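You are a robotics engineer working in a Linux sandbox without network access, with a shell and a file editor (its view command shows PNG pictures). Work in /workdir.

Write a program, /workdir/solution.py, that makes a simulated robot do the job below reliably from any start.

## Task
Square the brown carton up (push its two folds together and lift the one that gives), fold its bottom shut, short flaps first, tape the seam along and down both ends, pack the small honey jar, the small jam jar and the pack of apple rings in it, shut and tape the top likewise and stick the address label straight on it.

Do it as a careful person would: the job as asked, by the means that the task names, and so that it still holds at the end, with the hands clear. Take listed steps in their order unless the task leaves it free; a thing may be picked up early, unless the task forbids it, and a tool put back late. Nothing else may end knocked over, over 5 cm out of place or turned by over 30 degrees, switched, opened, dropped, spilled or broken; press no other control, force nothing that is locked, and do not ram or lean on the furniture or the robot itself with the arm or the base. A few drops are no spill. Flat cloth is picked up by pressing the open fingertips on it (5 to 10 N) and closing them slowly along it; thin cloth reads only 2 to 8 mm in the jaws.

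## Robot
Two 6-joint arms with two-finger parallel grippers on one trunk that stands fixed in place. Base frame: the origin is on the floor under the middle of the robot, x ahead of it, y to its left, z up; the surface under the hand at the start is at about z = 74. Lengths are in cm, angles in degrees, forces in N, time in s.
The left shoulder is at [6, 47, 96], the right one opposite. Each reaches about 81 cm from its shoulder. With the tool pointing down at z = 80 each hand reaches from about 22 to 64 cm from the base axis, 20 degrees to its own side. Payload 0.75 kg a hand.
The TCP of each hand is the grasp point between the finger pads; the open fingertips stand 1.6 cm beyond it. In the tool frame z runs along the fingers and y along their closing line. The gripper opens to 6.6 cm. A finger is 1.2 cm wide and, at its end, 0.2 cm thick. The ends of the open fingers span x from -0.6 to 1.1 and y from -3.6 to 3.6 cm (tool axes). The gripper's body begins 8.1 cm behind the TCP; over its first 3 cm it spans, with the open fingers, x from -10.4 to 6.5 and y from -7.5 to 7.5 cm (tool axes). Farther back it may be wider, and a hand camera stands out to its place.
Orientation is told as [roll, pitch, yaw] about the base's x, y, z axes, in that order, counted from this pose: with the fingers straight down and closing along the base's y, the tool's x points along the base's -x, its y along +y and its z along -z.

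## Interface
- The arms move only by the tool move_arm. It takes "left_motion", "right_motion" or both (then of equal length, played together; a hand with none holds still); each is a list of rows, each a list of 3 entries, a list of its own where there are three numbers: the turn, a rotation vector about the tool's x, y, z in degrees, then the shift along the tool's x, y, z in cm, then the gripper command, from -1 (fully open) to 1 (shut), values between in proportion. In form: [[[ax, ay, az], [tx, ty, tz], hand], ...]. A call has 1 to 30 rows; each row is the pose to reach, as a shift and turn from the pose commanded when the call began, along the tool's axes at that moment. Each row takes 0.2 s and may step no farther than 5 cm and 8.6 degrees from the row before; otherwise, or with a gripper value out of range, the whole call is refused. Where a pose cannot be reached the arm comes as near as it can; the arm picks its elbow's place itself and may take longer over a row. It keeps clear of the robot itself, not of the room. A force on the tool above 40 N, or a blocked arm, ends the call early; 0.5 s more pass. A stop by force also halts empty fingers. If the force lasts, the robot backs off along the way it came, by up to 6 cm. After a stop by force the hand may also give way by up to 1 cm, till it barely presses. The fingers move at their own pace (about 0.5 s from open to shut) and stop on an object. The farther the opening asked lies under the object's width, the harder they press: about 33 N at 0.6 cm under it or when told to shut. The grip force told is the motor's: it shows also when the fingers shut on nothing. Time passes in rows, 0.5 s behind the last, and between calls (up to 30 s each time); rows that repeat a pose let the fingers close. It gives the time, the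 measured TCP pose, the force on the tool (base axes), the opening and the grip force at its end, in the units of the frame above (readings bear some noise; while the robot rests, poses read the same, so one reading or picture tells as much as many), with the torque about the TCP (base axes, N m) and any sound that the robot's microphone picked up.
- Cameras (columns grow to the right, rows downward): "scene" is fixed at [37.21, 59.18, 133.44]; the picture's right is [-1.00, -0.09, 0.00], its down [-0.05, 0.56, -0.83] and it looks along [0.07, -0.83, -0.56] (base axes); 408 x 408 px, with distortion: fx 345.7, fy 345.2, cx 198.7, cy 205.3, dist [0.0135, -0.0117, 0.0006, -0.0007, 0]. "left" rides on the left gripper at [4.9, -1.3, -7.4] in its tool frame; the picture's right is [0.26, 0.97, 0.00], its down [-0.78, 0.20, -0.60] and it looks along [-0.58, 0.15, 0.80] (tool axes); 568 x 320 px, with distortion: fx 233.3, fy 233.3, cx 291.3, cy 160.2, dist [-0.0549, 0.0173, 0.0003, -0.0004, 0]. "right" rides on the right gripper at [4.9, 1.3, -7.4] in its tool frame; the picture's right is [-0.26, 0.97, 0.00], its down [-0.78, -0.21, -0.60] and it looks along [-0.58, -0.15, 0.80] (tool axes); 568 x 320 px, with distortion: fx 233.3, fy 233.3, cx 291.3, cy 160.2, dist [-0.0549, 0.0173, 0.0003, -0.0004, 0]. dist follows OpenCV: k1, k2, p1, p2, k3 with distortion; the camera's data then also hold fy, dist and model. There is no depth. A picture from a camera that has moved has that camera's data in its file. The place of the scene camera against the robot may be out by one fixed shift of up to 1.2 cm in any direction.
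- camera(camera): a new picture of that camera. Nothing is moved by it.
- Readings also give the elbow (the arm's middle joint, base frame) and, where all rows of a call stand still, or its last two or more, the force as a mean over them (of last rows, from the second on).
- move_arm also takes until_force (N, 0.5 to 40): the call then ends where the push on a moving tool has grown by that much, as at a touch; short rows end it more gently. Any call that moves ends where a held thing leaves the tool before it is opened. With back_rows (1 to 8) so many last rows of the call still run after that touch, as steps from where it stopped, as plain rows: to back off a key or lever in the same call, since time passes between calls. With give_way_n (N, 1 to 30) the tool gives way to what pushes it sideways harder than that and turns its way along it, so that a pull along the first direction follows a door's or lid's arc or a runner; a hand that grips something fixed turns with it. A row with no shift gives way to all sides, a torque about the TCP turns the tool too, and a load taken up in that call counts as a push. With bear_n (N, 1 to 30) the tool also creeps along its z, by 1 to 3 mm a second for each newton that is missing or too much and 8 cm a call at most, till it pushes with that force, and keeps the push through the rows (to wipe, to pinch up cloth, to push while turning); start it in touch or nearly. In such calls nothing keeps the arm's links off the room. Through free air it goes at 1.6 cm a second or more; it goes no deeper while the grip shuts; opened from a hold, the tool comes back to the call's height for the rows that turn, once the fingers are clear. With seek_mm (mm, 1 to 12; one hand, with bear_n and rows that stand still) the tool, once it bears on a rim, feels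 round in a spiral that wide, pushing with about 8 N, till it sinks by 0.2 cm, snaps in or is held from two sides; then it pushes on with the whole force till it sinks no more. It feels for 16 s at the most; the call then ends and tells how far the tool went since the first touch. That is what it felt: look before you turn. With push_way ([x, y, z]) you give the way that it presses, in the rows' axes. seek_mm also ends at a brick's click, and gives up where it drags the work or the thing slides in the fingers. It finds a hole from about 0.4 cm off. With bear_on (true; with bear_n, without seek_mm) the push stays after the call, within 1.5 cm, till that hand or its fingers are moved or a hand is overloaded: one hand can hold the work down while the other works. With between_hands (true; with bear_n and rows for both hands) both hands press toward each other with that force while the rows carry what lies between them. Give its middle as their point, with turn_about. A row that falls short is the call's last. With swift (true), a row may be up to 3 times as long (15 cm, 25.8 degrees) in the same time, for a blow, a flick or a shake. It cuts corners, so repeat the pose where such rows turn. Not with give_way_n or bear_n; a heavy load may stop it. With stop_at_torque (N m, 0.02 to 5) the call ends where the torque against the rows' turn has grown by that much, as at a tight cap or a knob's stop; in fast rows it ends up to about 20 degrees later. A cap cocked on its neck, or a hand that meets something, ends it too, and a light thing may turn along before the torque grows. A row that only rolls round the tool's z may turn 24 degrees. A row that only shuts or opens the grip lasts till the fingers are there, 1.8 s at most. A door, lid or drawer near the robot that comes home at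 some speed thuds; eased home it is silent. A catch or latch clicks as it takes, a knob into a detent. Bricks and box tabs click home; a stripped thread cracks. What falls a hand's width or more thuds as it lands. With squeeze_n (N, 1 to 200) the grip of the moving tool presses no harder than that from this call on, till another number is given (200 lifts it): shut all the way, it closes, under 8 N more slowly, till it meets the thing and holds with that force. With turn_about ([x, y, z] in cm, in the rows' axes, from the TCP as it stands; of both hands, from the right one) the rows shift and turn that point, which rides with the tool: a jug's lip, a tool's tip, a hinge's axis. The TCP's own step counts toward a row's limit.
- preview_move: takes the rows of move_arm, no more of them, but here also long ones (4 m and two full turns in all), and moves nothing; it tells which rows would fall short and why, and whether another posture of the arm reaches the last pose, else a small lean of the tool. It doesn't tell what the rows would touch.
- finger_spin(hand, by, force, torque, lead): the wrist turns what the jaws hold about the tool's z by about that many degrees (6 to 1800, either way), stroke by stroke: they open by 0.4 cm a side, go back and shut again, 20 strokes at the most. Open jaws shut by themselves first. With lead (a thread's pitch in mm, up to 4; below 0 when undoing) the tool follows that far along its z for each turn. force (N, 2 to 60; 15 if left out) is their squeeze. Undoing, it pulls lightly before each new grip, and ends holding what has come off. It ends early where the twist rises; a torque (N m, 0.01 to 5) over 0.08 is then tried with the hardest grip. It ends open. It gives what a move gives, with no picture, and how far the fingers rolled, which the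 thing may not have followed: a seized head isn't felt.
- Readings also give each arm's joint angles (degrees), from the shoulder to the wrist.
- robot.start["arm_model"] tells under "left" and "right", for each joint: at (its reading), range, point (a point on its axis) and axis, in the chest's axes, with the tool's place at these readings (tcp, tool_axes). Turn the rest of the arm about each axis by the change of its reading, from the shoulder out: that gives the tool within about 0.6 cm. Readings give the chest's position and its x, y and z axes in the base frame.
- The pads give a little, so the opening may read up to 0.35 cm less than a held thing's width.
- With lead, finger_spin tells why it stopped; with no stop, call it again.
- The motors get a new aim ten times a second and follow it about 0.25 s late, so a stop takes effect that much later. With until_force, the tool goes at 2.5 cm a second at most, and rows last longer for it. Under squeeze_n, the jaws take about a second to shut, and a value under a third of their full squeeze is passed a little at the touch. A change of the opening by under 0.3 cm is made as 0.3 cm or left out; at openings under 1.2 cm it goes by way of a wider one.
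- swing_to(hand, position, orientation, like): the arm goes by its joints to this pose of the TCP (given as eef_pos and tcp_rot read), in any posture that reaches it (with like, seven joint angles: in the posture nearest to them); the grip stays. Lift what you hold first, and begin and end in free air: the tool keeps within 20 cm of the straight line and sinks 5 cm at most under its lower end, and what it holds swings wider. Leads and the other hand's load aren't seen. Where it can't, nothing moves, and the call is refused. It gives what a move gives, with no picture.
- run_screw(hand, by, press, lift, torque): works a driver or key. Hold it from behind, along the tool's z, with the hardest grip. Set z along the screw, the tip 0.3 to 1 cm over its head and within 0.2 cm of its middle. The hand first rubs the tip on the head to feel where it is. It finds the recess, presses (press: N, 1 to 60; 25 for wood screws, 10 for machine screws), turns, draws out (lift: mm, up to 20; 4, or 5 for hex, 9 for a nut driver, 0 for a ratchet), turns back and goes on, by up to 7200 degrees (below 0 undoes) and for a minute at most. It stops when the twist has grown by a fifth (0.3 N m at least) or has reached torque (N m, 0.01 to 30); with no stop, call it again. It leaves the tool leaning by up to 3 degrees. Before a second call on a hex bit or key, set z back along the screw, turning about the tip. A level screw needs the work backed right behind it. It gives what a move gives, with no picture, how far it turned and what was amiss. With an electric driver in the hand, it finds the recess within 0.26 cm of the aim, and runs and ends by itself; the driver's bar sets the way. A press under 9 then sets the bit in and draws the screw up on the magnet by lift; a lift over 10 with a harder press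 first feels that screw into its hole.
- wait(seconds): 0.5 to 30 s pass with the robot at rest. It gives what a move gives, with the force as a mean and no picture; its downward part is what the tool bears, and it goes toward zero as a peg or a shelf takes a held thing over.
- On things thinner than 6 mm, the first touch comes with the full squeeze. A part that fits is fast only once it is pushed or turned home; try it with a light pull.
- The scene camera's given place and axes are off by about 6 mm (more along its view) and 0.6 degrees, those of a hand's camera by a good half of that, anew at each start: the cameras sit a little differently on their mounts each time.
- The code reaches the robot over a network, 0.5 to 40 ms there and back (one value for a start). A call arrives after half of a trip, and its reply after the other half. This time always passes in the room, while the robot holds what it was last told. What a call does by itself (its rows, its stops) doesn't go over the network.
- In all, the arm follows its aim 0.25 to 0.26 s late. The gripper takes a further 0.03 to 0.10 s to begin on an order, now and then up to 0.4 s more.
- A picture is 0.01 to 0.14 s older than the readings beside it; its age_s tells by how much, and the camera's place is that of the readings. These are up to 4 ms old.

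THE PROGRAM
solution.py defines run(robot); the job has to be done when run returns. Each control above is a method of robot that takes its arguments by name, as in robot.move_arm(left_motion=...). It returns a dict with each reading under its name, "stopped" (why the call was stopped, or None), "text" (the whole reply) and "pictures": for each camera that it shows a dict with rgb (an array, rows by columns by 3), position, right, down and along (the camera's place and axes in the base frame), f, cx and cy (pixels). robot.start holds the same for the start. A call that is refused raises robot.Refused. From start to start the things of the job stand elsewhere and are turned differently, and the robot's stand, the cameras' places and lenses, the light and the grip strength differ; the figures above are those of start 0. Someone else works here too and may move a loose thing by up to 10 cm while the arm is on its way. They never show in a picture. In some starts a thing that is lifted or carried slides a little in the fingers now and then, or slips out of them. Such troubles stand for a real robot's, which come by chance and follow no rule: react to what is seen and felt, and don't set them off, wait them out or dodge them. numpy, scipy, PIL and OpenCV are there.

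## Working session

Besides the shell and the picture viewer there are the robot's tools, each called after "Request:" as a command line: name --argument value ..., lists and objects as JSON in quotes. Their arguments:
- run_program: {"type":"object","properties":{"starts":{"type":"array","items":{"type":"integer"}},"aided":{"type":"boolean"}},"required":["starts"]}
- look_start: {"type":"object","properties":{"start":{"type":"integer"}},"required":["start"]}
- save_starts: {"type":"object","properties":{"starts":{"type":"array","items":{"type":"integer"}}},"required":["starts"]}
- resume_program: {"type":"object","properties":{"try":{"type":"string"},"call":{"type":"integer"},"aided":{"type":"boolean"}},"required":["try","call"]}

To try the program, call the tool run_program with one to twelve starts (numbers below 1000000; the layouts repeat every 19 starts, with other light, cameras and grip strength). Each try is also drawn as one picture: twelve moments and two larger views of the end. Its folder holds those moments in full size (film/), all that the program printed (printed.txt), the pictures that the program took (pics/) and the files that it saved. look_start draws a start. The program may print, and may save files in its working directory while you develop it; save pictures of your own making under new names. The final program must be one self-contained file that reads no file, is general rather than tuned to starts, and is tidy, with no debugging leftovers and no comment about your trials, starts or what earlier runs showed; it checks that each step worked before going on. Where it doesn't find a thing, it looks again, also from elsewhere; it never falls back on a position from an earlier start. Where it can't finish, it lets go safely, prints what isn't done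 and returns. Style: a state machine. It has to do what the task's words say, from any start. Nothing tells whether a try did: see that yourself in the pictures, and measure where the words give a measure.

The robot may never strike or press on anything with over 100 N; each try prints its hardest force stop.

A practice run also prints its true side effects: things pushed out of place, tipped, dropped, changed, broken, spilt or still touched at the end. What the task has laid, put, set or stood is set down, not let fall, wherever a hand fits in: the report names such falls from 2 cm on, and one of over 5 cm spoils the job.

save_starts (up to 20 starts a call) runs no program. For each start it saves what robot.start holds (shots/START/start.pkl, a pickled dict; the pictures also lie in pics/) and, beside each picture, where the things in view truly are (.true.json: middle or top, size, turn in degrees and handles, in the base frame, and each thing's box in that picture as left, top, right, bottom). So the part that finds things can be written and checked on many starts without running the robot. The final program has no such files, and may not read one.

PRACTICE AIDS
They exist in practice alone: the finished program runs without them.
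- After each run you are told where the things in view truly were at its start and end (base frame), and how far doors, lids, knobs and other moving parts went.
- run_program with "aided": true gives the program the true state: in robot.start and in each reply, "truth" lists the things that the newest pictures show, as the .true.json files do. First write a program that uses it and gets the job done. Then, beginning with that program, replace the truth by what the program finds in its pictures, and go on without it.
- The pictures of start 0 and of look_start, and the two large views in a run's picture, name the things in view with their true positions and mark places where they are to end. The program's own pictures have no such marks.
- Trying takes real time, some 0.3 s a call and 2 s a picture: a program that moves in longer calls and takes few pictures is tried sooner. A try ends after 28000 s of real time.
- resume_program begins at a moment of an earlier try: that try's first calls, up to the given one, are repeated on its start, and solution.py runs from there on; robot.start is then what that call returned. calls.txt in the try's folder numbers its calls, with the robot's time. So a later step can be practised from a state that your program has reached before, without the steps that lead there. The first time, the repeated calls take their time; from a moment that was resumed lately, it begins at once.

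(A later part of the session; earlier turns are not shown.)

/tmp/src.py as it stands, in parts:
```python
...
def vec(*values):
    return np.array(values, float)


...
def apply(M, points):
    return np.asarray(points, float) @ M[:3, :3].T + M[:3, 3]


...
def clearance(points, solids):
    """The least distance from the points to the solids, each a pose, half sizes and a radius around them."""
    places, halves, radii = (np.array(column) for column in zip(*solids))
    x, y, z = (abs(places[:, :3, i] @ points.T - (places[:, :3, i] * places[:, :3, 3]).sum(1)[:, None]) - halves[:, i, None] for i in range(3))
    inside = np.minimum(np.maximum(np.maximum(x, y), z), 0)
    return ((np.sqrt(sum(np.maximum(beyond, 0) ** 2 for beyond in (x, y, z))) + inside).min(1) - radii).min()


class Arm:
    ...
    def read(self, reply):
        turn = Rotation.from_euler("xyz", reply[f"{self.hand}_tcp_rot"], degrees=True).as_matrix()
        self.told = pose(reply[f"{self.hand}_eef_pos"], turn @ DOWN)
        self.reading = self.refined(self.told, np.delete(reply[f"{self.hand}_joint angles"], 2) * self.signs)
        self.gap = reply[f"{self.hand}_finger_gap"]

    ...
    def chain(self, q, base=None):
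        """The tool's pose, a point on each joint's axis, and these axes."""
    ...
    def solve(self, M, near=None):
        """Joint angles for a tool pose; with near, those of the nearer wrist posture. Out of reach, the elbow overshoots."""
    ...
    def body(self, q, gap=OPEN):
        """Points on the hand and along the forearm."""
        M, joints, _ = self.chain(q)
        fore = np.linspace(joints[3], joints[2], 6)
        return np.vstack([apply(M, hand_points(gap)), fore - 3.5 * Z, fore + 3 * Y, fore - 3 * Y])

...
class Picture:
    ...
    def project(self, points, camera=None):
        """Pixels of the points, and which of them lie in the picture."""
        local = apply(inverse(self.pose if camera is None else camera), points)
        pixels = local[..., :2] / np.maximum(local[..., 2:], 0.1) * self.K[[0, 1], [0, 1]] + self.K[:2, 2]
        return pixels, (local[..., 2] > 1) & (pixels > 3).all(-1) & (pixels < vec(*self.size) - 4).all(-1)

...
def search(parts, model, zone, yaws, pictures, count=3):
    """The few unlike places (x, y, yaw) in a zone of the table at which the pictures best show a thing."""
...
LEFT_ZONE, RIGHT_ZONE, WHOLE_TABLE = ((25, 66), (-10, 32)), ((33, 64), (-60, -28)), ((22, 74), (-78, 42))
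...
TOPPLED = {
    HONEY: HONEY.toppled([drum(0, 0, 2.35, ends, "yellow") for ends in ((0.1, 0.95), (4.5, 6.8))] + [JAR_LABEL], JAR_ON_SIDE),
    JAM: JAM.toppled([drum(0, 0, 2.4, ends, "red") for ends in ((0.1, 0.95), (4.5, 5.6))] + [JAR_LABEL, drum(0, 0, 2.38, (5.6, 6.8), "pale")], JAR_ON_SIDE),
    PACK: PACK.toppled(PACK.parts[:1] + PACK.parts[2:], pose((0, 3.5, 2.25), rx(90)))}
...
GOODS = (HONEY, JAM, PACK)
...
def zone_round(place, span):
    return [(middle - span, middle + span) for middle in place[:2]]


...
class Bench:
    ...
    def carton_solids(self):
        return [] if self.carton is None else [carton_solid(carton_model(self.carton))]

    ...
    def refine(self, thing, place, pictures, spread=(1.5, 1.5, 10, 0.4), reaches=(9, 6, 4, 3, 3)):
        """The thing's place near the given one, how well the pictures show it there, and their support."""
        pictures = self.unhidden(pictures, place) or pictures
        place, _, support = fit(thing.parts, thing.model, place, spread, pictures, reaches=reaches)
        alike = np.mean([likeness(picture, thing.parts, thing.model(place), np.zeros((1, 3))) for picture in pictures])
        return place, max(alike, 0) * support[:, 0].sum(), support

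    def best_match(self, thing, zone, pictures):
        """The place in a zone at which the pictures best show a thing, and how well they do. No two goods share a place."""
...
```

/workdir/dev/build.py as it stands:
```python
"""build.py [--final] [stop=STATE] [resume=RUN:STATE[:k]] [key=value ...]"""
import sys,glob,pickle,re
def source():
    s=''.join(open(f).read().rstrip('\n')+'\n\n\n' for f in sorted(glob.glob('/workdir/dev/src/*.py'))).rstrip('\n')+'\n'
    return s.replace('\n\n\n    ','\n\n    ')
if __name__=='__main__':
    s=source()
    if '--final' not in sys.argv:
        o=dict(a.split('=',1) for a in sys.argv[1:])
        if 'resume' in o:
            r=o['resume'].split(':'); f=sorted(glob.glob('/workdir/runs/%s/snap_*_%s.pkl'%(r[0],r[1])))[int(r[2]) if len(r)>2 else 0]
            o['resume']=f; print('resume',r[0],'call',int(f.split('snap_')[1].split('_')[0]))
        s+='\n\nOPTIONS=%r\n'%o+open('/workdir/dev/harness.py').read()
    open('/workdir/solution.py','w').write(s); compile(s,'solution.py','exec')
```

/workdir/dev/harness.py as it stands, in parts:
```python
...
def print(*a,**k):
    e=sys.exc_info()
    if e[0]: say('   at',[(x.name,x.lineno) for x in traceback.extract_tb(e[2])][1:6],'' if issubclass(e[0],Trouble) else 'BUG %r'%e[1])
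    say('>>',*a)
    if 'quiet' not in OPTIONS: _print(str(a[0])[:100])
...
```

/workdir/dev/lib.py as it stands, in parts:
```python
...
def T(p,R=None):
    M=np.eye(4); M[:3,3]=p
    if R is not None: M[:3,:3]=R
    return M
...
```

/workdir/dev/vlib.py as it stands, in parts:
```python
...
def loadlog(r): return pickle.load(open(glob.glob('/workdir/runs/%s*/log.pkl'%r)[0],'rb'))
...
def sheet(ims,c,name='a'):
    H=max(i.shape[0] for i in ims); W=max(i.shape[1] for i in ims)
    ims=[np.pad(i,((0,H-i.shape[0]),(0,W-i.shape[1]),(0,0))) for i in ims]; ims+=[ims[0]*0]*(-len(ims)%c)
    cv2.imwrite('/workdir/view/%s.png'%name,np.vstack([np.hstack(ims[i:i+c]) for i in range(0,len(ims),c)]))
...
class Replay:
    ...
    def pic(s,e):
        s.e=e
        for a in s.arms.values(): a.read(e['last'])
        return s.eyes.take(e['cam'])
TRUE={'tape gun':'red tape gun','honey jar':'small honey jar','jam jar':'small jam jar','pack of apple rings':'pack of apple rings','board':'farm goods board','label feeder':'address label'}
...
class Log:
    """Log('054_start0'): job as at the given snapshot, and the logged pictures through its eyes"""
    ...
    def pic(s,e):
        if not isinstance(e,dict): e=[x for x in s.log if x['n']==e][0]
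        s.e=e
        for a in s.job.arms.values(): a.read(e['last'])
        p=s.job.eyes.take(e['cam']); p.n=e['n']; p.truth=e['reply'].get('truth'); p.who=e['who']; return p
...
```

View /workdir/view/a.png

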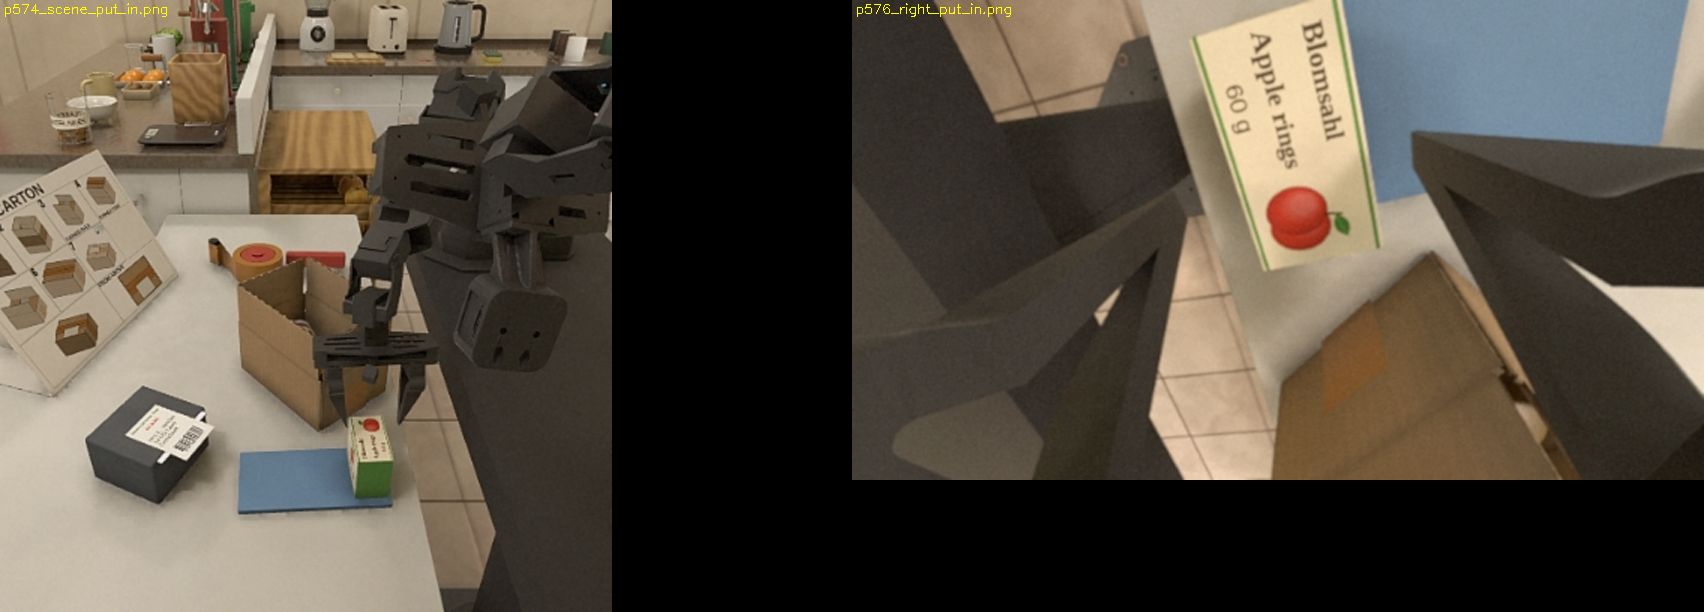

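```bash
cd /workdir; python3 - <<'EOF'
exec(open('/workdir/dev/vlib.py').read())
log=loadlog('085_start313')
g=Log('085_start313','put_in',2); j=g.job; arm=j.arms['right']
print(arm.LOW,arm.HIGH,arm.offset)
for e in log:
    if e['n'] in (573,577,578,579,1213,1297):
        r=e['last']; M=e['goal']['right']; print(e['n'],r['right_joint angles'],r['right_elbow'],r['right_wrist_torque'],arm.solve(M),arm.solve(e['tool']['right']), e['tool']['right'][:3,2])
        q=arm.solve(e['tool']['right']); M,joints,_=arm.chain(q); print('   ',joints.round(1).tolist(),clearance(arm.body(q),j.carton_solids()))
# all picks by right hand in harness runs: miss
for r in sorted(glob.glob('/workdir/runs/0[78]*_start*/log.pkl')):
    try: log=pickle.load(open(r,'rb'))
    except Exception: continue
    for a,e in zip(log,log[1:]):
        if e['who'] and e['who'][0].startswith('grip:') and len(e['who'])>1 and e['who'][1].startswith('pick') and 'tool' in a:
            h='right' if e['state']=='put_in' else 'left'; d=a['tool'][h][:3,3]-a['goal'][h][:3,3]
            if np.linalg.norm(d)>.9: print(r.split('/')[-2],a['n'],e['state'],a['goal'][h][:3,3].round(),d,a['last'][h+'_force'],a['last'][h+'_joint angles'])
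EOF
```

```text
[-175. -104.    2. -175. -105. -175.] [175.  70. 172. 175. 126. 175.] [-0.06 -0.29  0.01  1.77 -1.88 -1.29]
573 [60.4, 42.1, 0.0, 66.7, 5.5, 63.6, 145.2] [18.1, -25.71, 114.3] [-0.19, 0.06, 0.03] [ 60.3   41.55  66.74   7.05  61.77 143.89] [ 60.39  41.85  66.73   7.23  61.68 144.05] [-0.02  0.21 -0.98]
    [[5.7, -47.3, 96.0], [5.7, -47.3, 96.0], [17.9, -26.1, 114.3], [31.9, -1.3, 104.7], [31.9, -1.3, 104.7], [31.9, -1.3, 104.7]] 2.4210093821703964
577 [61.3, 44.8, 0.0, 65.6, 5.5, 60.1, 146.4] [18.2, -24.8, 113.1] [-3.26, -0.77, -0.88] [ 60.77  46.62  66.11   7.35  57.36 143.35] [ 61.27  44.5   65.61   7.2   58.29 145.22] [-0.    0.23 -0.97]
    [[5.7, -47.3, 96.0], [5.7, -47.3, 96.0], [18.0, -25.2, 113.2], [31.5, -0.4, 102.8], [31.5, -0.4, 102.8], [31.5, -0.4, 102.8]] 0.3563247246510457
578 [61.3, 44.7, 0.0, 65.6, 5.4, 60.0, 146.6] [18.2, -24.8, 113.1] [-3.77, -0.77, -0.98] [ 60.77  46.62  66.11   7.35  57.36 143.35] [ 61.27  44.49  65.62   7.15  58.14 145.34] [ 0.    0.23 -0.97]
    [[5.7, -47.3, 96.0], [5.7, -47.3, 96.0], [18.0, -25.2, 113.2], [31.5, -0.4, 102.8], [31.5, -0.4, 102.8], [31.5, -0.4, 102.8]] 0.35094723825527296
579 [60.7, 25.5, 0.0, 71.2, 6.8, 58.0, 143.8] [14.92, -31.1, 120.51] [-0.19, 0.07, 0.04] [ 60.6   24.51  71.62   8.44  56.05 142.59] [ 60.65  25.25  71.15   8.52  56.21 142.53] [ 0.11  0.46 -0.88]
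    [[5.7, -47.3, 96.0], [5.7, -47.3, 96.0], [14.8, -31.5, 120.5], [29.4, -5.5, 117.2], [29.4, -5.5, 117.2], [29.4, -5.5, 117.2]] 11.589958387703525
1213 [60.1, 44.5, 0.0, 66.5, 6.4, 60.5, 142.0] [18.61, -25.09, 113.22] [-2.9, -0.2, -0.72] [ 59.52  46.    67.29   8.18  57.33 138.87] [ 60.04  44.28  66.41   8.19  58.63 140.8 ] [-0.02  0.23 -0.97]
    [[5.7, -47.3, 96.0], [5.7, -47.3, 96.0], [18.4, -25.5, 113.3], [32.4, -1.2, 102.6], [32.4, -1.2, 102.6], [32.4, -1.2, 102.6]] 0.16737534388555275
1297 [71.2, 51.7, 0.0, 57.7, -11.7, 80.8, -47.0] [14.8, -21.18, 109.91] [-0.18, 0.08, -0.05] [ 71.28  51.52  57.38  -9.79  78.96 -48.12] [ 71.11  51.4   57.84  -9.87  78.81 -48.19] [ 0.11 -0.18 -0.98]
    [[5.7, -47.3, 96.0], [5.7, -47.3, 96.0], [14.6, -21.6, 110.0], [23.7, 5.2, 100.1], [23.7, 5.2, 100.1], [23.7, 5.2, 100.1]] 7.000475361745476
074_start27 421 hand_over [51. 12. 80.] [-0.39  0.19 -0.81] [-11.8, 8.1, 1.6] [35.5, 56.7, 0.0, 49.2, 5.3, 78.3, 8.3]
076_start201 725 put_in [34.  1. 80.] [-0.05 -0.21 -1.03] [3.4, 6.3, 0.8] [63.5, 60.8, 0.0, 42.1, -10.3, 85.2, -57.1]
076_start210 507 put_in [35.  5. 81.] [-0.25 -0.48 -0.73] [-7.2, -12.8, 0.9] [61.4, 60.5, 0.0, 40.5, -2.4, 77.8, 2.7]
084_start303 582 put_in [34.  2. 80.] [-0.06 -0.27 -1.15] [-0.7, -1.1, 0.9] [62.2, 62.0, 0.0, 40.0, -6.7, 86.9, -41.2]
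084_start312 545 put_in [34.  1. 80.] [-0.09 -0.2  -0.97] [-0.3, 0.2, 0.2] [63.8, 61.4, 0.0, 41.0, -10.1, 87.3, -40.7]
085_start303 585 put_in [34.  2. 80.] [ 0.13 -0.2  -0.89] [7.8, 16.0, -2.6] [62.1, 62.5, 0.0, 38.5, -6.7, 87.6, -41.6]
085_start309 517 put_in [34.  1. 80.] [-0.04 -0.3  -0.87] [1.9, 5.0, 2.1] [64.3, 59.2, 0.0, 44.7, -10.8, 81.2, -52.5]
085_start312 606 put_in [34.  1. 80.] [-0.01 -0.31 -0.85] [4.1, 6.5, 2.3] [63.5, 60.7, 0.0, 42.1, -10.0, 86.8, -40.9]
085_start313 577 put_in [32.  4. 81.] [-0.2   0.61  2.34] [-10.9, -9.7, 28.1] [61.3, 44.8, 0.0, 65.6, 5.5, 60.1, 146.4]
085_start313 666 put_in [32.  4. 81.] [-0.31  0.67  2.42] [-10.2, -12.3, 24.7] [61.3, 44.6, 0.0, 65.8, 5.7, 60.0, 146.0]
085_start313 764 put_in [32.  3. 81.] [-0.26  0.64  2.46] [-11.0, -13.1, 24.7] [60.7, 44.7, 0.0, 65.6, 6.2, 60.5, 143.8]
085_start313 855 put_in [32.  3. 81.] [-0.29  0.63  2.53] [-11.3, -12.1, 26.2] [60.7, 44.6, 0.0, 65.8, 6.4, 60.3, 143.2]
085_start313 947 put_in [32.  3. 81.] [-0.47  0.75  2.54] [-11.7, -11.8, 25.5] [61.0, 44.5, 0.0, 66.0, 6.1, 60.1, 143.5]
085_start313 1034 put_in [32.  3. 81.] [-0.32  0.63  2.5 ] [-12.5, -13.6, 24.2] [60.6, 44.6, 0.0, 65.9, 6.4, 60.4, 143.4]
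085_start313 1123 put_in [32.  3. 81.] [-0.32  0.67  2.35] [-12.3, -13.1, 22.6] [60.4, 44.9, 0.0, 65.5, 6.6, 60.9, 142.2]
085_start313 1213 put_in [32.  3. 81.] [-0.25  0.63  2.11] [-10.8, -11.8, 25.8] [60.1, 44.5, 0.0, 66.5, 6.4, 60.5, 142.0]
085_start316 603 put_in [34.  1. 80.] [ 0.03 -0.33 -1.19] [3.9, 6.9, 0.8] [63.0, 60.4, 0.0, 43.3, -9.1, 84.3, -53.5]
```

```bash
cd /workdir; cat > /tmp/t5.py <<'EOF'
exec(open('/workdir/dev/vlib.py').read())
run,k=sys.argv[1],int(sys.argv[2])
g=Log(run,'find_good',k); j=g.job; n0=g.snap['n']; P=[]
for e in g.log:
    if e['n']>n0:
        if e['state']!='find_good': break
        if e['kind']=='pic': P.append(g.pic(e))
th=next(t for t in GOODS if t.name in j.astray); T=TOPPLED[th]
tr=[t for p in P for t in p.truth if t['name']==TRUE[th.name]][-1]; c=apply(j.dev_T,tr['centre']); print(run,k,len(P),'true',c,tr['yaw'],tr.get('tilt'),'last',j.places[th.name])
for name,pics,zone in (('carton',P[:4],zone_round(j.carton,9)),('wide',P[4:12],[np.clip(e,*l) for e,l in zip(zone_round(j.places[th.name],32),WHOLE_TABLE)]),('close',P[12:],zone_round(c,5))):
    print('  ',name,[ (pl.round(1),round(q)) for pl,q in (j.best_match(kind,zone,pics) for kind in (th,T))],'at truth',max(round(j.refine(T,vec(c[0],c[1],y,74),pics)[1]) for y in range(0,360,30)))
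if len(sys.argv)>3:
    ims=[]
    for p in P[:4]+P[-4:]:
        u,v=p.project(c[None])[0][0].astype(int); im=np.pad(p.rgb[...,::-1],((60,60),(60,60),(0,0)))[max(v,0):max(v,0)+120,max(u,0):max(u,0)+120]
        if im.shape[:2]==(120,120): ims.append(cv2.resize(np.clip(255*(im/255)**.8,0,255).astype('uint8'),None,fx=2,fy=2))
    sheet(ims,8,sys.argv[3])
EOF
(python3 /tmp/t5.py 085_start312 0 s1; python3 /tmp/t5.py 085_start312 1; python3 /tmp/t5.py 085_start17 0 s3) > /tmp/o0 2>&1 & (python3 /tmp/t5.py 085_start314 0; python3 /tmp/t5.py 085_start314 1 s2; python3 /tmp/t5.py 085_start314 2; python3 /tmp/t5.py 085_start313 0) > /tmp/o1 2>&1; wait; cat /tmp/o0 /tmp/o1; python3 -c "
import cv2,numpy as np
I=[cv2.imread('/workdir/view/s%d.png'%i) for i in (1,2,3)]
cv2.imwrite('/workdir/view/a.png',np.vstack(I))"
```

```text
085_start312 0 17 true [ 48.94 -12.03  76.5 ] 114.0 91 last [33.97  1.23 88.17 74.  ]
   carton [(array([ 29.8, -26.2,  -2.6,  74.8]), 3), (array([ 49.1, -12.1,  25.1,  73.9]), 23)] at truth 12
   wide [(array([33.4,  2.9,  1.2, 74.6]), 7), (array([ 49. , -12. ,  23.5,  73.9]), 25)] at truth 24
   close [(array([ 51.5, -16.5,   0.9,  74.8]), 4), (array([ 49. , -12.1,  24.7,  73.8]), 58)] at truth 57
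085_start312 1 17 true [ 48.94 -12.03  76.5 ] 114.0 91 last [ 49.03 -12.05  24.66  73.77]
   carton [(array([46.8, -9.5,  1.1, 74.8]), 2), (array([ 49.1, -12.1,  24.4,  73.9]), 18)] at truth 17
   wide [(array([ 22.7, -30.3,  -0.6,  74.7]), 3), (array([ 57.3, -44.6,  42.7,  74.3]), 9)] at truth 42
   close [(array([ 50.3, -12.7,   1.1,  74.8]), 1), (array([ 53.3, -10.5,  12.9,  74.1]), 4)] at truth 6
085_start17 0 17 true [39.09 -9.8  83.9 ] -145.0 73 last [36.78 -8.85 61.43 74.06]
   carton [(array([ 51.5, -15.7,  -1.6,  74.8]), 2), (array([ 38.2,  -9.6, -47.6,  74. ]), 0)] at truth 1
   wide [(array([22.4, 14.8,  0.4, 75.1]), 7), (array([  68.8,   15.1, -141.5,   74.3]), 6)] at truth 0
   close [(array([44.4, -7.3,  2.2, 74.8]), 5), (array([43.2, -4.5, 95.7, 74.1]), 6)] at truth 0
085_start314 0 17 true [39.18  6.31 76.5 ] 67.0 91 last [34.4   8.12  2.67 74.73]
   carton [(array([ 50.6, -14.5,  -2.2,  74.8]), 3), (array([ 49. , -14. , -27.4,  74. ]), 0)] at truth 6
   wide [(array([ 25.3, -12. ,   0.4,  74.8]), 6), (array([ 39.4,   6.4, -22. ,  74.1]), 118)] at truth 116
   close [(array([39.5,  9.1, -2.1, 74.6]), 3), (array([ 39.3,   6.3, -23.1,  74. ]), 101)] at truth 101
085_start314 1 13 true [47.78  1.11 76.5 ] -179.0 91 last [48.  -2.4  0.  74. ]
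   carton [(array([28.5, -5.3,  0.9, 74.8]), 4), (array([ 49.3,  -6. , 114.9,  74. ]), 0)] at truth 7
   wide [(array([44.1, 18. ,  0.8, 74.6]), 4), (array([ 73.7, -16.3,  86.3,  74.3]), 10)] at truth 78
   close [(array([43.3,  0.9,  0.1, 74.7]), 2), (array([47.9,  1.2, 90.7, 73.8]), 4)] at truth 3
085_start314 2 17 true [47.78  1.11 76.5 ] -179.0 91 last [48.  -2.4  0.  74. ]
   carton [(array([42.2, -5.2,  2.7, 74.8]), 3), (array([ 50.2,  -6.1, 123.1,  74. ]), 0)] at truth 5
   wide [(array([28.6, -5.5,  2.1, 74.6]), 9), (array([ 25.5,  17.7, -22.8,  74.4]), 8)] at truth 98
   close [(array([44.1, -2.3, -1.1, 74.8]), 0), (array([48. ,  1.3, 92.2, 74. ]), 18)] at truth 17
085_start313 0 4 true [ 40.47 -23.47  77.2 ] -165.0 90 last [ 37.31 -15.93  -4.7   74.78]
   carton [(array([ 41.7, -23.8,  -4.6,  74.7]), 4), (array([ 40.6, -23.6, -76.1,  74.3]), 70)] at truth 60
Traceback (most recent call last):
  File "/tmp/t5.py", line 11, in <module>
    print('  ',name,[ (pl.round(1),round(q)) for pl,q in (j.best_match(kind,zone,pics) for kind in (th,T))],'at truth',max(round(j.refine(T,vec(c[0],c[1],y,74),pics)[1]) for y in range(0,360,30)))
                                                         ^^^^^^^^^^^^^^^^^^^^^^^^^^^^^^^^^^^^^^^^^^^^^^^^^
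  File "/tmp/t5.py", line 11, in <genexpr>
    print('  ',name,[ (pl.round(1),round(q)) for pl,q in (j.best_match(kind,zone,pics) for kind in (th,T))],'at truth',max(round(j.refine(T,vec(c[0],c[1],y,74),pics)[1]) for y in range(0,360,30)))
                                                          ~~~~~~~~~~~~^^^^^^^^^^^^^^^^
  File "/tmp/src.py", line 1340, in best_match
    place = best(search(thing.parts, thing.model, zone, thing.yaws, pictures, 3 + len(taken)))[0]
                 ~~~~~~^^^^^^^^^^^^^^^^^^^^^^^^^^^^^^^^^^^^^^^^^^^^^^^^^^^^^^^^^^^^^^^^^^^^^^
  File "/tmp/src.py", line 756, in search
    scores[(np.linalg.norm(places[:, :2] - found[-1][:2], axis=1) < 4) & (abs(wrap(places[:, 2] - found[-1][2])) < 25)] = -99
    ~~~~~~^^^^^^^^^^^^^^^^^^^^^^^^^^^^^^^^^^^^^^^^^^^^^^^^^^^^^^^^^^^^^^^^^^^^^^^^^^^^^^^^^^^^^^^^^^^^^^^^^^^^^^^^^^^^^
IndexError: boolean index did not match indexed array along axis 0; size of axis is 30 but size of corresponding boolean axis is 1470
```

```bash
cd /workdir; grep -n "^def likeness" -A42 dev/src/c_vision.py; grep -n "^class Prism" -A50 dev/src/c_vision.py | head -70
```

```text
233:def likeness(picture, parts, places, shifts):
234-    """How well the picture's colours suit a thing, from -1 to 1, for each of some small shifts of it."""
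235-    corners = np.vstack([apply(M, part.points) for part, M in zip(parts, places)])
236-    pixels, seen = picture.project(corners)
237-    own = apply(inverse(picture.pose), corners)[:, 2]
238-    if seen.mean() < 0.2 or own.min() < 3:
239-        return np.zeros(len(shifts))
240-    low, high = pixels.min(0), pixels.max(0)
241-    columns, rows = np.linspace(low - (high - low) * 0.12, high + (high - low) * 0.12, 22).T
242-    rays = picture.rays(grid(columns, rows, [0])[:, :2])
243-    depths = np.array([part.depth(M, picture.pose[:3, 3], rays) for part, M in zip(parts, places)])
244-    hit = np.isfinite(depths.min(0))
245-    colours = np.where(hit, np.array([part.colour for part in parts])[depths.argmin(0)], "")
246-    points = picture.pose[:3, 3] + rays * np.where(hit, depths.min(0), own.mean())[:, None]
247-    pixels, seen = picture.project(points + shifts[:, None])
248-    dark, scores, weights = picture.share("dark", pixels), [], []
249-    for colour in set(colours) - {"", "hidden"}:
250-        inside = colours == colour
251-        ring = (cv2.dilate(inside.reshape(22, 22).astype(np.uint8), np.ones((5, 5))).ravel() > 0) & ~hit
252-        value = picture.share(colour, pixels) * seen
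253-        against = np.maximum(1 - value - dark, 0) * seen
254-        scores.append((value - 0.3 * against)[:, inside].mean(1) - (value[:, ring].mean(1) if ring.any() else 0))
255-        weights.append(np.sqrt(inside.sum()))
256-    return np.average(scores, axis=0, weights=weights) if scores else np.zeros(len(shifts))
257-
258-
259-def search(parts, model, zone, yaws, pictures, count=3):
260-    """The few unlike places (x, y, yaw) in a zone of the table at which the pictures best show a thing."""
261-    shifts = grid(np.arange(-4.5, 5, 1.5), np.arange(-4.5, 5, 1.5), [0])
262-    tiles = grid(*(np.arange(low + 5, high + 4, 10.5) for low, high in zone), yaws)
263-    scores = [sum(likeness(picture, parts, model(tile), shifts) for picture in pictures) for tile in tiles]
264-    scores, places, found = np.ravel(scores), (tiles[:, None] + shifts).reshape(-1, 3), []
265-    while len(found) < count and scores.max() > -99:
266-        found.append(places[scores.argmax()])
267-        scores[(np.linalg.norm(places[:, :2] - found[-1][:2], axis=1) < 4) & (abs(wrap(places[:, 2] - found[-1][2])) < 25)] = -99
268-    return found
269-
270-
271-class Eyes:
272-    """Takes pictures, and knows what the joints' readings and the cameras' told places are off by."""
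273-
274-    JOINTS, BASE, MOUNT = (0.8, 0.7, 0.7, 3, 1.8, 3), (0.8, 0.8, 0.3, 0.4, 0.4, 0.01), (0.3, 0.3, 0.8, 0.4, 0.4, 0.4)
275-    SPREAD = vec(JOINTS, BASE, MOUNT, JOINTS, BASE, MOUNT, (1.2, 1.2, 1.8, 0.9, 0.9, 0.9))
85:class Prism:
86-    """A convex part of a thing: an outline drawn out along z, with sample points on its edges."""
87-
88-    def __init__(self, outline, low, high, colour, spacing=0.6):
89-        self.colour = colour
90-        outline = np.asarray(outline, float)
91-        lower, upper = [np.column_stack([outline, np.full(len(outline), z)]) for z in (low, high)]
92-        sides = np.cross(np.roll(lower, -1, 0) - lower, Z)
93-        self.normals = np.vstack([sides / np.linalg.norm(sides, axis=1)[:, None], Z, -Z])
94-        self.offsets = np.r_[(self.normals[:-2] * lower).sum(1), high, -low]
95-        points, tangents = [], []
96-        for a, b in zip(np.vstack([lower, upper, lower]), np.vstack([np.roll(lower, -1, 0), np.roll(upper, -1, 0), upper])):
97-            count = round(np.linalg.norm(b - a) / spacing + 0.1 * (len(outline) > 4))
98-            if count > 1 or len(outline) > 4:
99-                count = max(count, 1)
100-                points += [a + (b - a) * (i + 0.5) / count for i in range(count)]
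101-                tangents += [unit(b - a)] * count
102-        self.points, self.tangents = np.array(points), np.array(tangents)
103-
104-    def depth(self, place, origin, rays):
105-        """How far along each ray the part begins; infinite where the ray misses it."""
106-        normals = self.normals @ place[:3, :3].T
107-        room = self.offsets + normals @ (place[:3, 3] - origin)
108-        slope = rays @ normals.T
109-        with np.errstate(divide="ignore", invalid="ignore"):
110-            reach = room / slope
111-        enter = np.where(slope < 0, reach, 0).max(1)
112-        leave = np.where(slope > 0, reach, np.inf).min(1)
113-        return np.where(enter < leave, enter, np.inf)
114-
115-
116-def block(xs, ys, zs, colour, spacing=0.6):
117-    return Prism([(xs[0], ys[0]), (xs[1], ys[0]), (xs[1], ys[1]), (xs[0], ys[1])], *zs, colour, spacing)
118-
119-
120-def drum(x, y, radius, zs, colour):
121-    return Prism([(x + radius * cos(a), y + radius * sin(a)) for a in range(0, 360, 12)], *zs, colour)
122-
123-
124-def outline_points(picture, parts, places):
125-    """The edge samples at which this picture should show one colour of the thing ending.
126-
127-    Returns for each its part, its place on that part, its pixel, the outward normal and the pixels per cm there.
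128-    """
129-    owner = np.concatenate([np.full(len(part.points), i) for i, part in enumerate(parts)])
130-    local = np.vstack([part.points for part in parts])
131-    world = np.vstack([apply(M, part.points) for part, M in zip(parts, places)])
132-    along = np.vstack([part.tangents @ M[:3, :3].T for part, M in zip(parts, places)])
133-    pixels, seen = picture.project(world)
134-    way = picture.project(world + 0.05 * along)[0] - pixels
135-    length = np.linalg.norm(way, axis=1)
```

View /workdir/view/a.png

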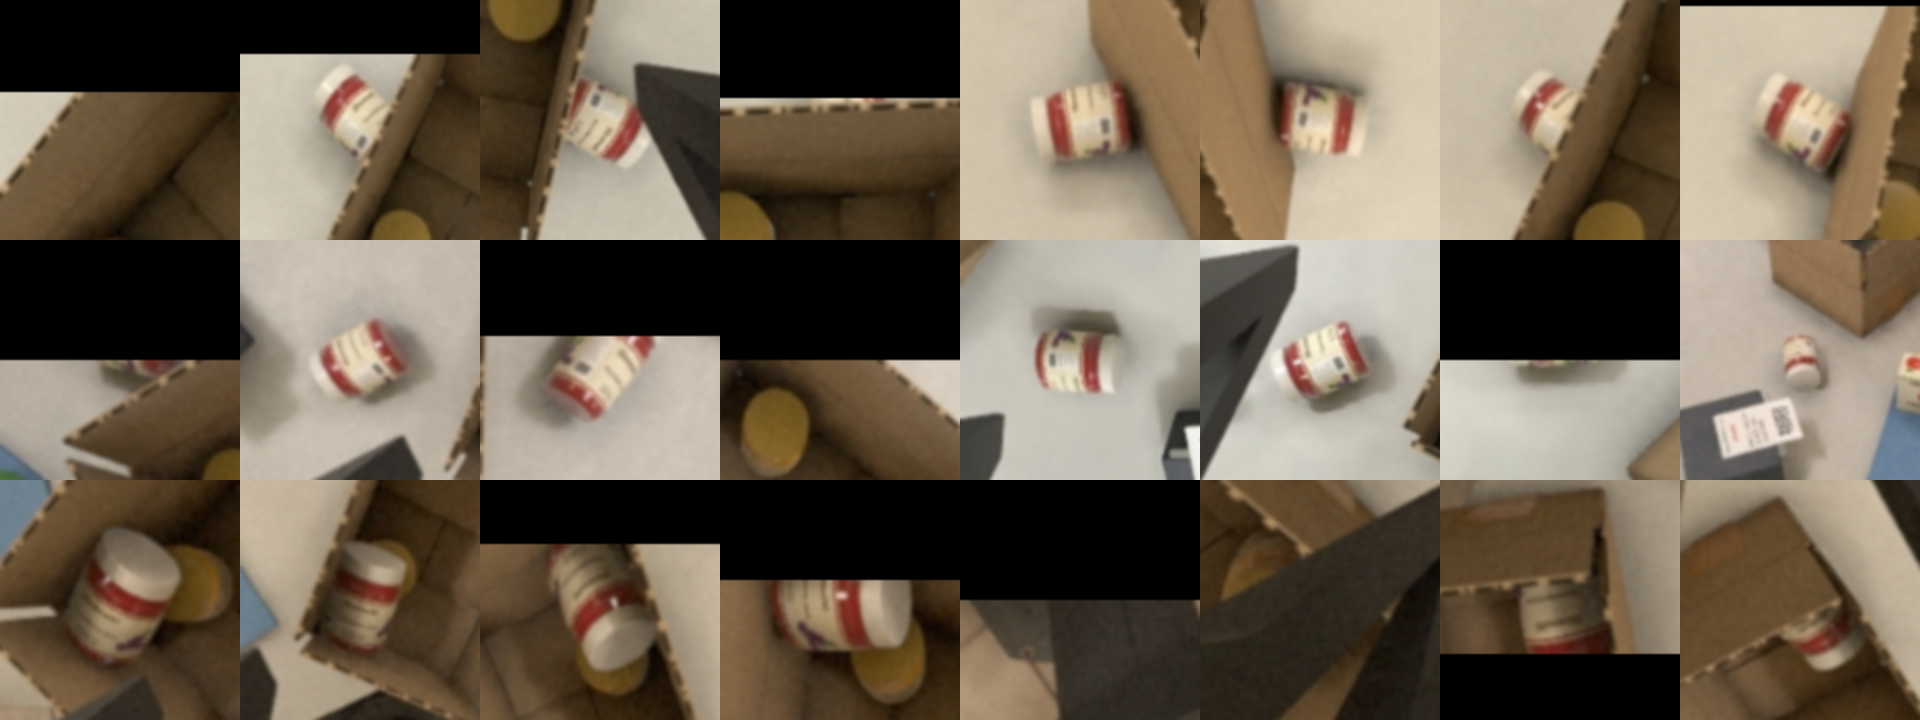

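```bash
cd /workdir; cat > /tmp/t6.py <<'EOF'
exec(open('/workdir/dev/vlib.py').read())
for a in sys.argv[1:]:
    run,k=a.split(':'); k=int(k); run='085_start'+run
    g=Log(run,'find_good',k); j=g.job; n0=g.snap['n']; P=[]
    for e in g.log:
        if e['n']>n0:
            if e['state']!='find_good': break
            if e['kind']=='pic': P.append(g.pic(e))
    th=next(t for t in GOODS if t.name in j.astray); T=TOPPLED[th]
    tr=[t for p in P for t in p.truth if t['name']==TRUE[th.name]][-1]; c=apply(j.dev_T,tr['centre'])
    zone=[np.clip(e,*l) for e,l in zip(zone_round(j.places[th.name],32),WHOLE_TABLE)]; t=time.time()
    S=search(T.parts,T.model,zone,T.yaws,P[4:12],40); print(a,c.round(),'ranks',[i for i,s in enumerate(S) if np.linalg.norm(s[:2]-c[:2])<3],[s[:2].round().tolist() for s in S[:8]],'%.0fs'%(time.time()-t))
EOF
python3 /tmp/t6.py 312:1 312:2 312:3 29:5 311:0 > /tmp/o0 2>&1 & python3 /tmp/t6.py 314:1 314:2 314:3 312:4 29:0 > /tmp/o1 2>&1; wait; cat /tmp/o0 /tmp/o1
```

```text
312:1 [ 49. -12.  76.] ranks [] [[64.0, -39.0], [63.0, -38.0], [57.0, -44.0], [57.0, 13.0], [68.0, -42.0], [69.0, -42.0], [62.0, -36.0], [57.0, -44.0]] 7s
312:2 [ 49. -12.  76.] ranks [] [[57.0, 13.0], [57.0, -44.0], [57.0, -44.0], [70.0, 13.0], [57.0, -44.0], [68.0, 15.0], [57.0, 13.0], [57.0, -44.0]] 6s
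312:3 [ 49. -12.  76.] ranks [] [[57.0, 9.0], [42.0, 18.0], [40.0, 18.0], [57.0, 13.0], [56.0, 10.0], [56.0, 9.0], [44.0, 18.0], [58.0, 7.0]] 6s
29:5 [73. -7. 76.] ranks [0, 1, 2, 3, 4, 5, 6, 7, 10, 16] [[73.0, -7.0], [73.0, -7.0], [73.0, -7.0], [73.0, -7.0], [73.0, -7.0], [73.0, -7.0], [75.0, -9.0], [75.0, -7.0]] 4s
311:0 [31. -2. 76.] ranks [0, 1, 2, 3, 6, 10, 11] [[32.0, -2.0], [30.0, -2.0], [32.0, -2.0], [32.0, -2.0], [32.0, -6.0], [32.0, -6.0], [30.0, -2.0], [30.0, -6.0]] 4s
314:1 [48.  1. 76.] ranks [12, 15, 19, 25] [[26.0, 19.0], [26.0, 17.0], [28.0, 25.0], [26.0, 16.0], [74.0, -16.0], [40.0, 28.0], [45.0, 19.0], [27.0, 22.0]] 6s
314:2 [48.  1. 76.] ranks [21, 30] [[26.0, 17.0], [26.0, 19.0], [26.0, 16.0], [28.0, 25.0], [27.0, 20.0], [28.0, 25.0], [72.0, -23.0], [48.0, 5.0]] 6s
314:3 [48.  1. 76.] ranks [14, 18, 27] [[28.0, 25.0], [28.0, 25.0], [48.0, 5.0], [27.0, 20.0], [32.0, 8.0], [54.0, -29.0], [26.0, 17.0], [54.0, -28.0]] 6s
312:4 [ 49. -12.  76.] ranks [] [[30.0, 16.0], [56.0, 16.0], [57.0, 15.0], [46.0, 18.0], [56.0, 12.0], [28.0, 13.0], [46.0, 18.0], [39.0, 18.0]] 7s
29:0 [73. -7. 76.] ranks [0, 1, 2, 3, 4, 5, 6, 7, 8, 10, 11, 12] [[74.0, -8.0], [74.0, -8.0], [74.0, -8.0], [72.0, -8.0], [74.0, -6.0], [72.0, -8.0], [74.0, -8.0], [74.0, -6.0]] 5s
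```

```bash
cd /workdir; sed -i 's/S=search(T.parts,/S=search(T.parts[:3],/' /tmp/t6.py; python3 /tmp/t6.py 312:1 312:2 312:3 313:0 > /tmp/o0 2>&1 & python3 /tmp/t6.py 314:1 314:2 314:3 312:4 314:0 > /tmp/o1 2>&1; wait; cat /tmp/o0 /tmp/o1 | grep ranks
```

```text
312:1 [ 49. -12.  76.] ranks [11, 12] [[57.0, -44.0], [57.0, -44.0], [57.0, -44.0], [57.0, -44.0], [57.0, -44.0], [57.0, -44.0], [57.0, -44.0], [57.0, -44.0]] 6s
312:2 [ 49. -12.  76.] ranks [14] [[57.0, -44.0], [57.0, -44.0], [57.0, -44.0], [57.0, -44.0], [57.0, -44.0], [57.0, -44.0], [57.0, -44.0], [57.0, -42.0]] 6s
312:3 [ 49. -12.  76.] ranks [9] [[57.0, -44.0], [60.0, -44.0], [57.0, -42.0], [57.0, -44.0], [56.0, -44.0], [57.0, -42.0], [57.0, -44.0], [56.0, -42.0]] 5s
    S=search(T.parts[:3],T.model,zone,T.yaws,P[4:12],40); print(a,c.round(),'ranks',[i for i,s in enumerate(S) if np.linalg.norm(s[:2]-c[:2])<3],[s[:2].round().tolist() for s in S[:8]],'%.0fs'%(time.time()-t))
314:1 [48.  1. 76.] ranks [0, 1, 2, 3, 4, 5, 26] [[48.0, 1.0], [48.0, 1.0], [48.0, -1.0], [48.0, 1.0], [50.0, 1.0], [48.0, 4.0], [70.0, -34.0], [70.0, -34.0]] 6s
314:2 [48.  1. 76.] ranks [0, 1, 2, 3, 4, 5, 10] [[48.0, 1.0], [48.0, 1.0], [48.0, 1.0], [50.0, 1.0], [48.0, -1.0], [48.0, 4.0], [30.0, 10.0], [30.0, 10.0]] 6s
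314:3 [48.  1. 76.] ranks [0, 1, 2, 3, 4, 16, 35] [[48.0, 1.0], [48.0, 1.0], [48.0, 1.0], [48.0, -1.0], [48.0, -1.0], [74.0, -14.0], [74.0, -14.0], [74.0, -16.0]] 6s
312:4 [ 49. -12.  76.] ranks [] [[60.0, -44.0], [57.0, -44.0], [57.0, -44.0], [57.0, -44.0], [57.0, -44.0], [57.0, -44.0], [57.0, -44.0], [57.0, -44.0]] 6s
314:0 [39.  6. 76.] ranks [0, 2, 3, 5, 6, 7, 10, 11, 12] [[39.0, 7.0], [42.0, 5.0], [38.0, 7.0], [39.0, 5.0], [44.0, 4.0], [39.0, 7.0], [38.0, 7.0], [39.0, 5.0]] 6s
```

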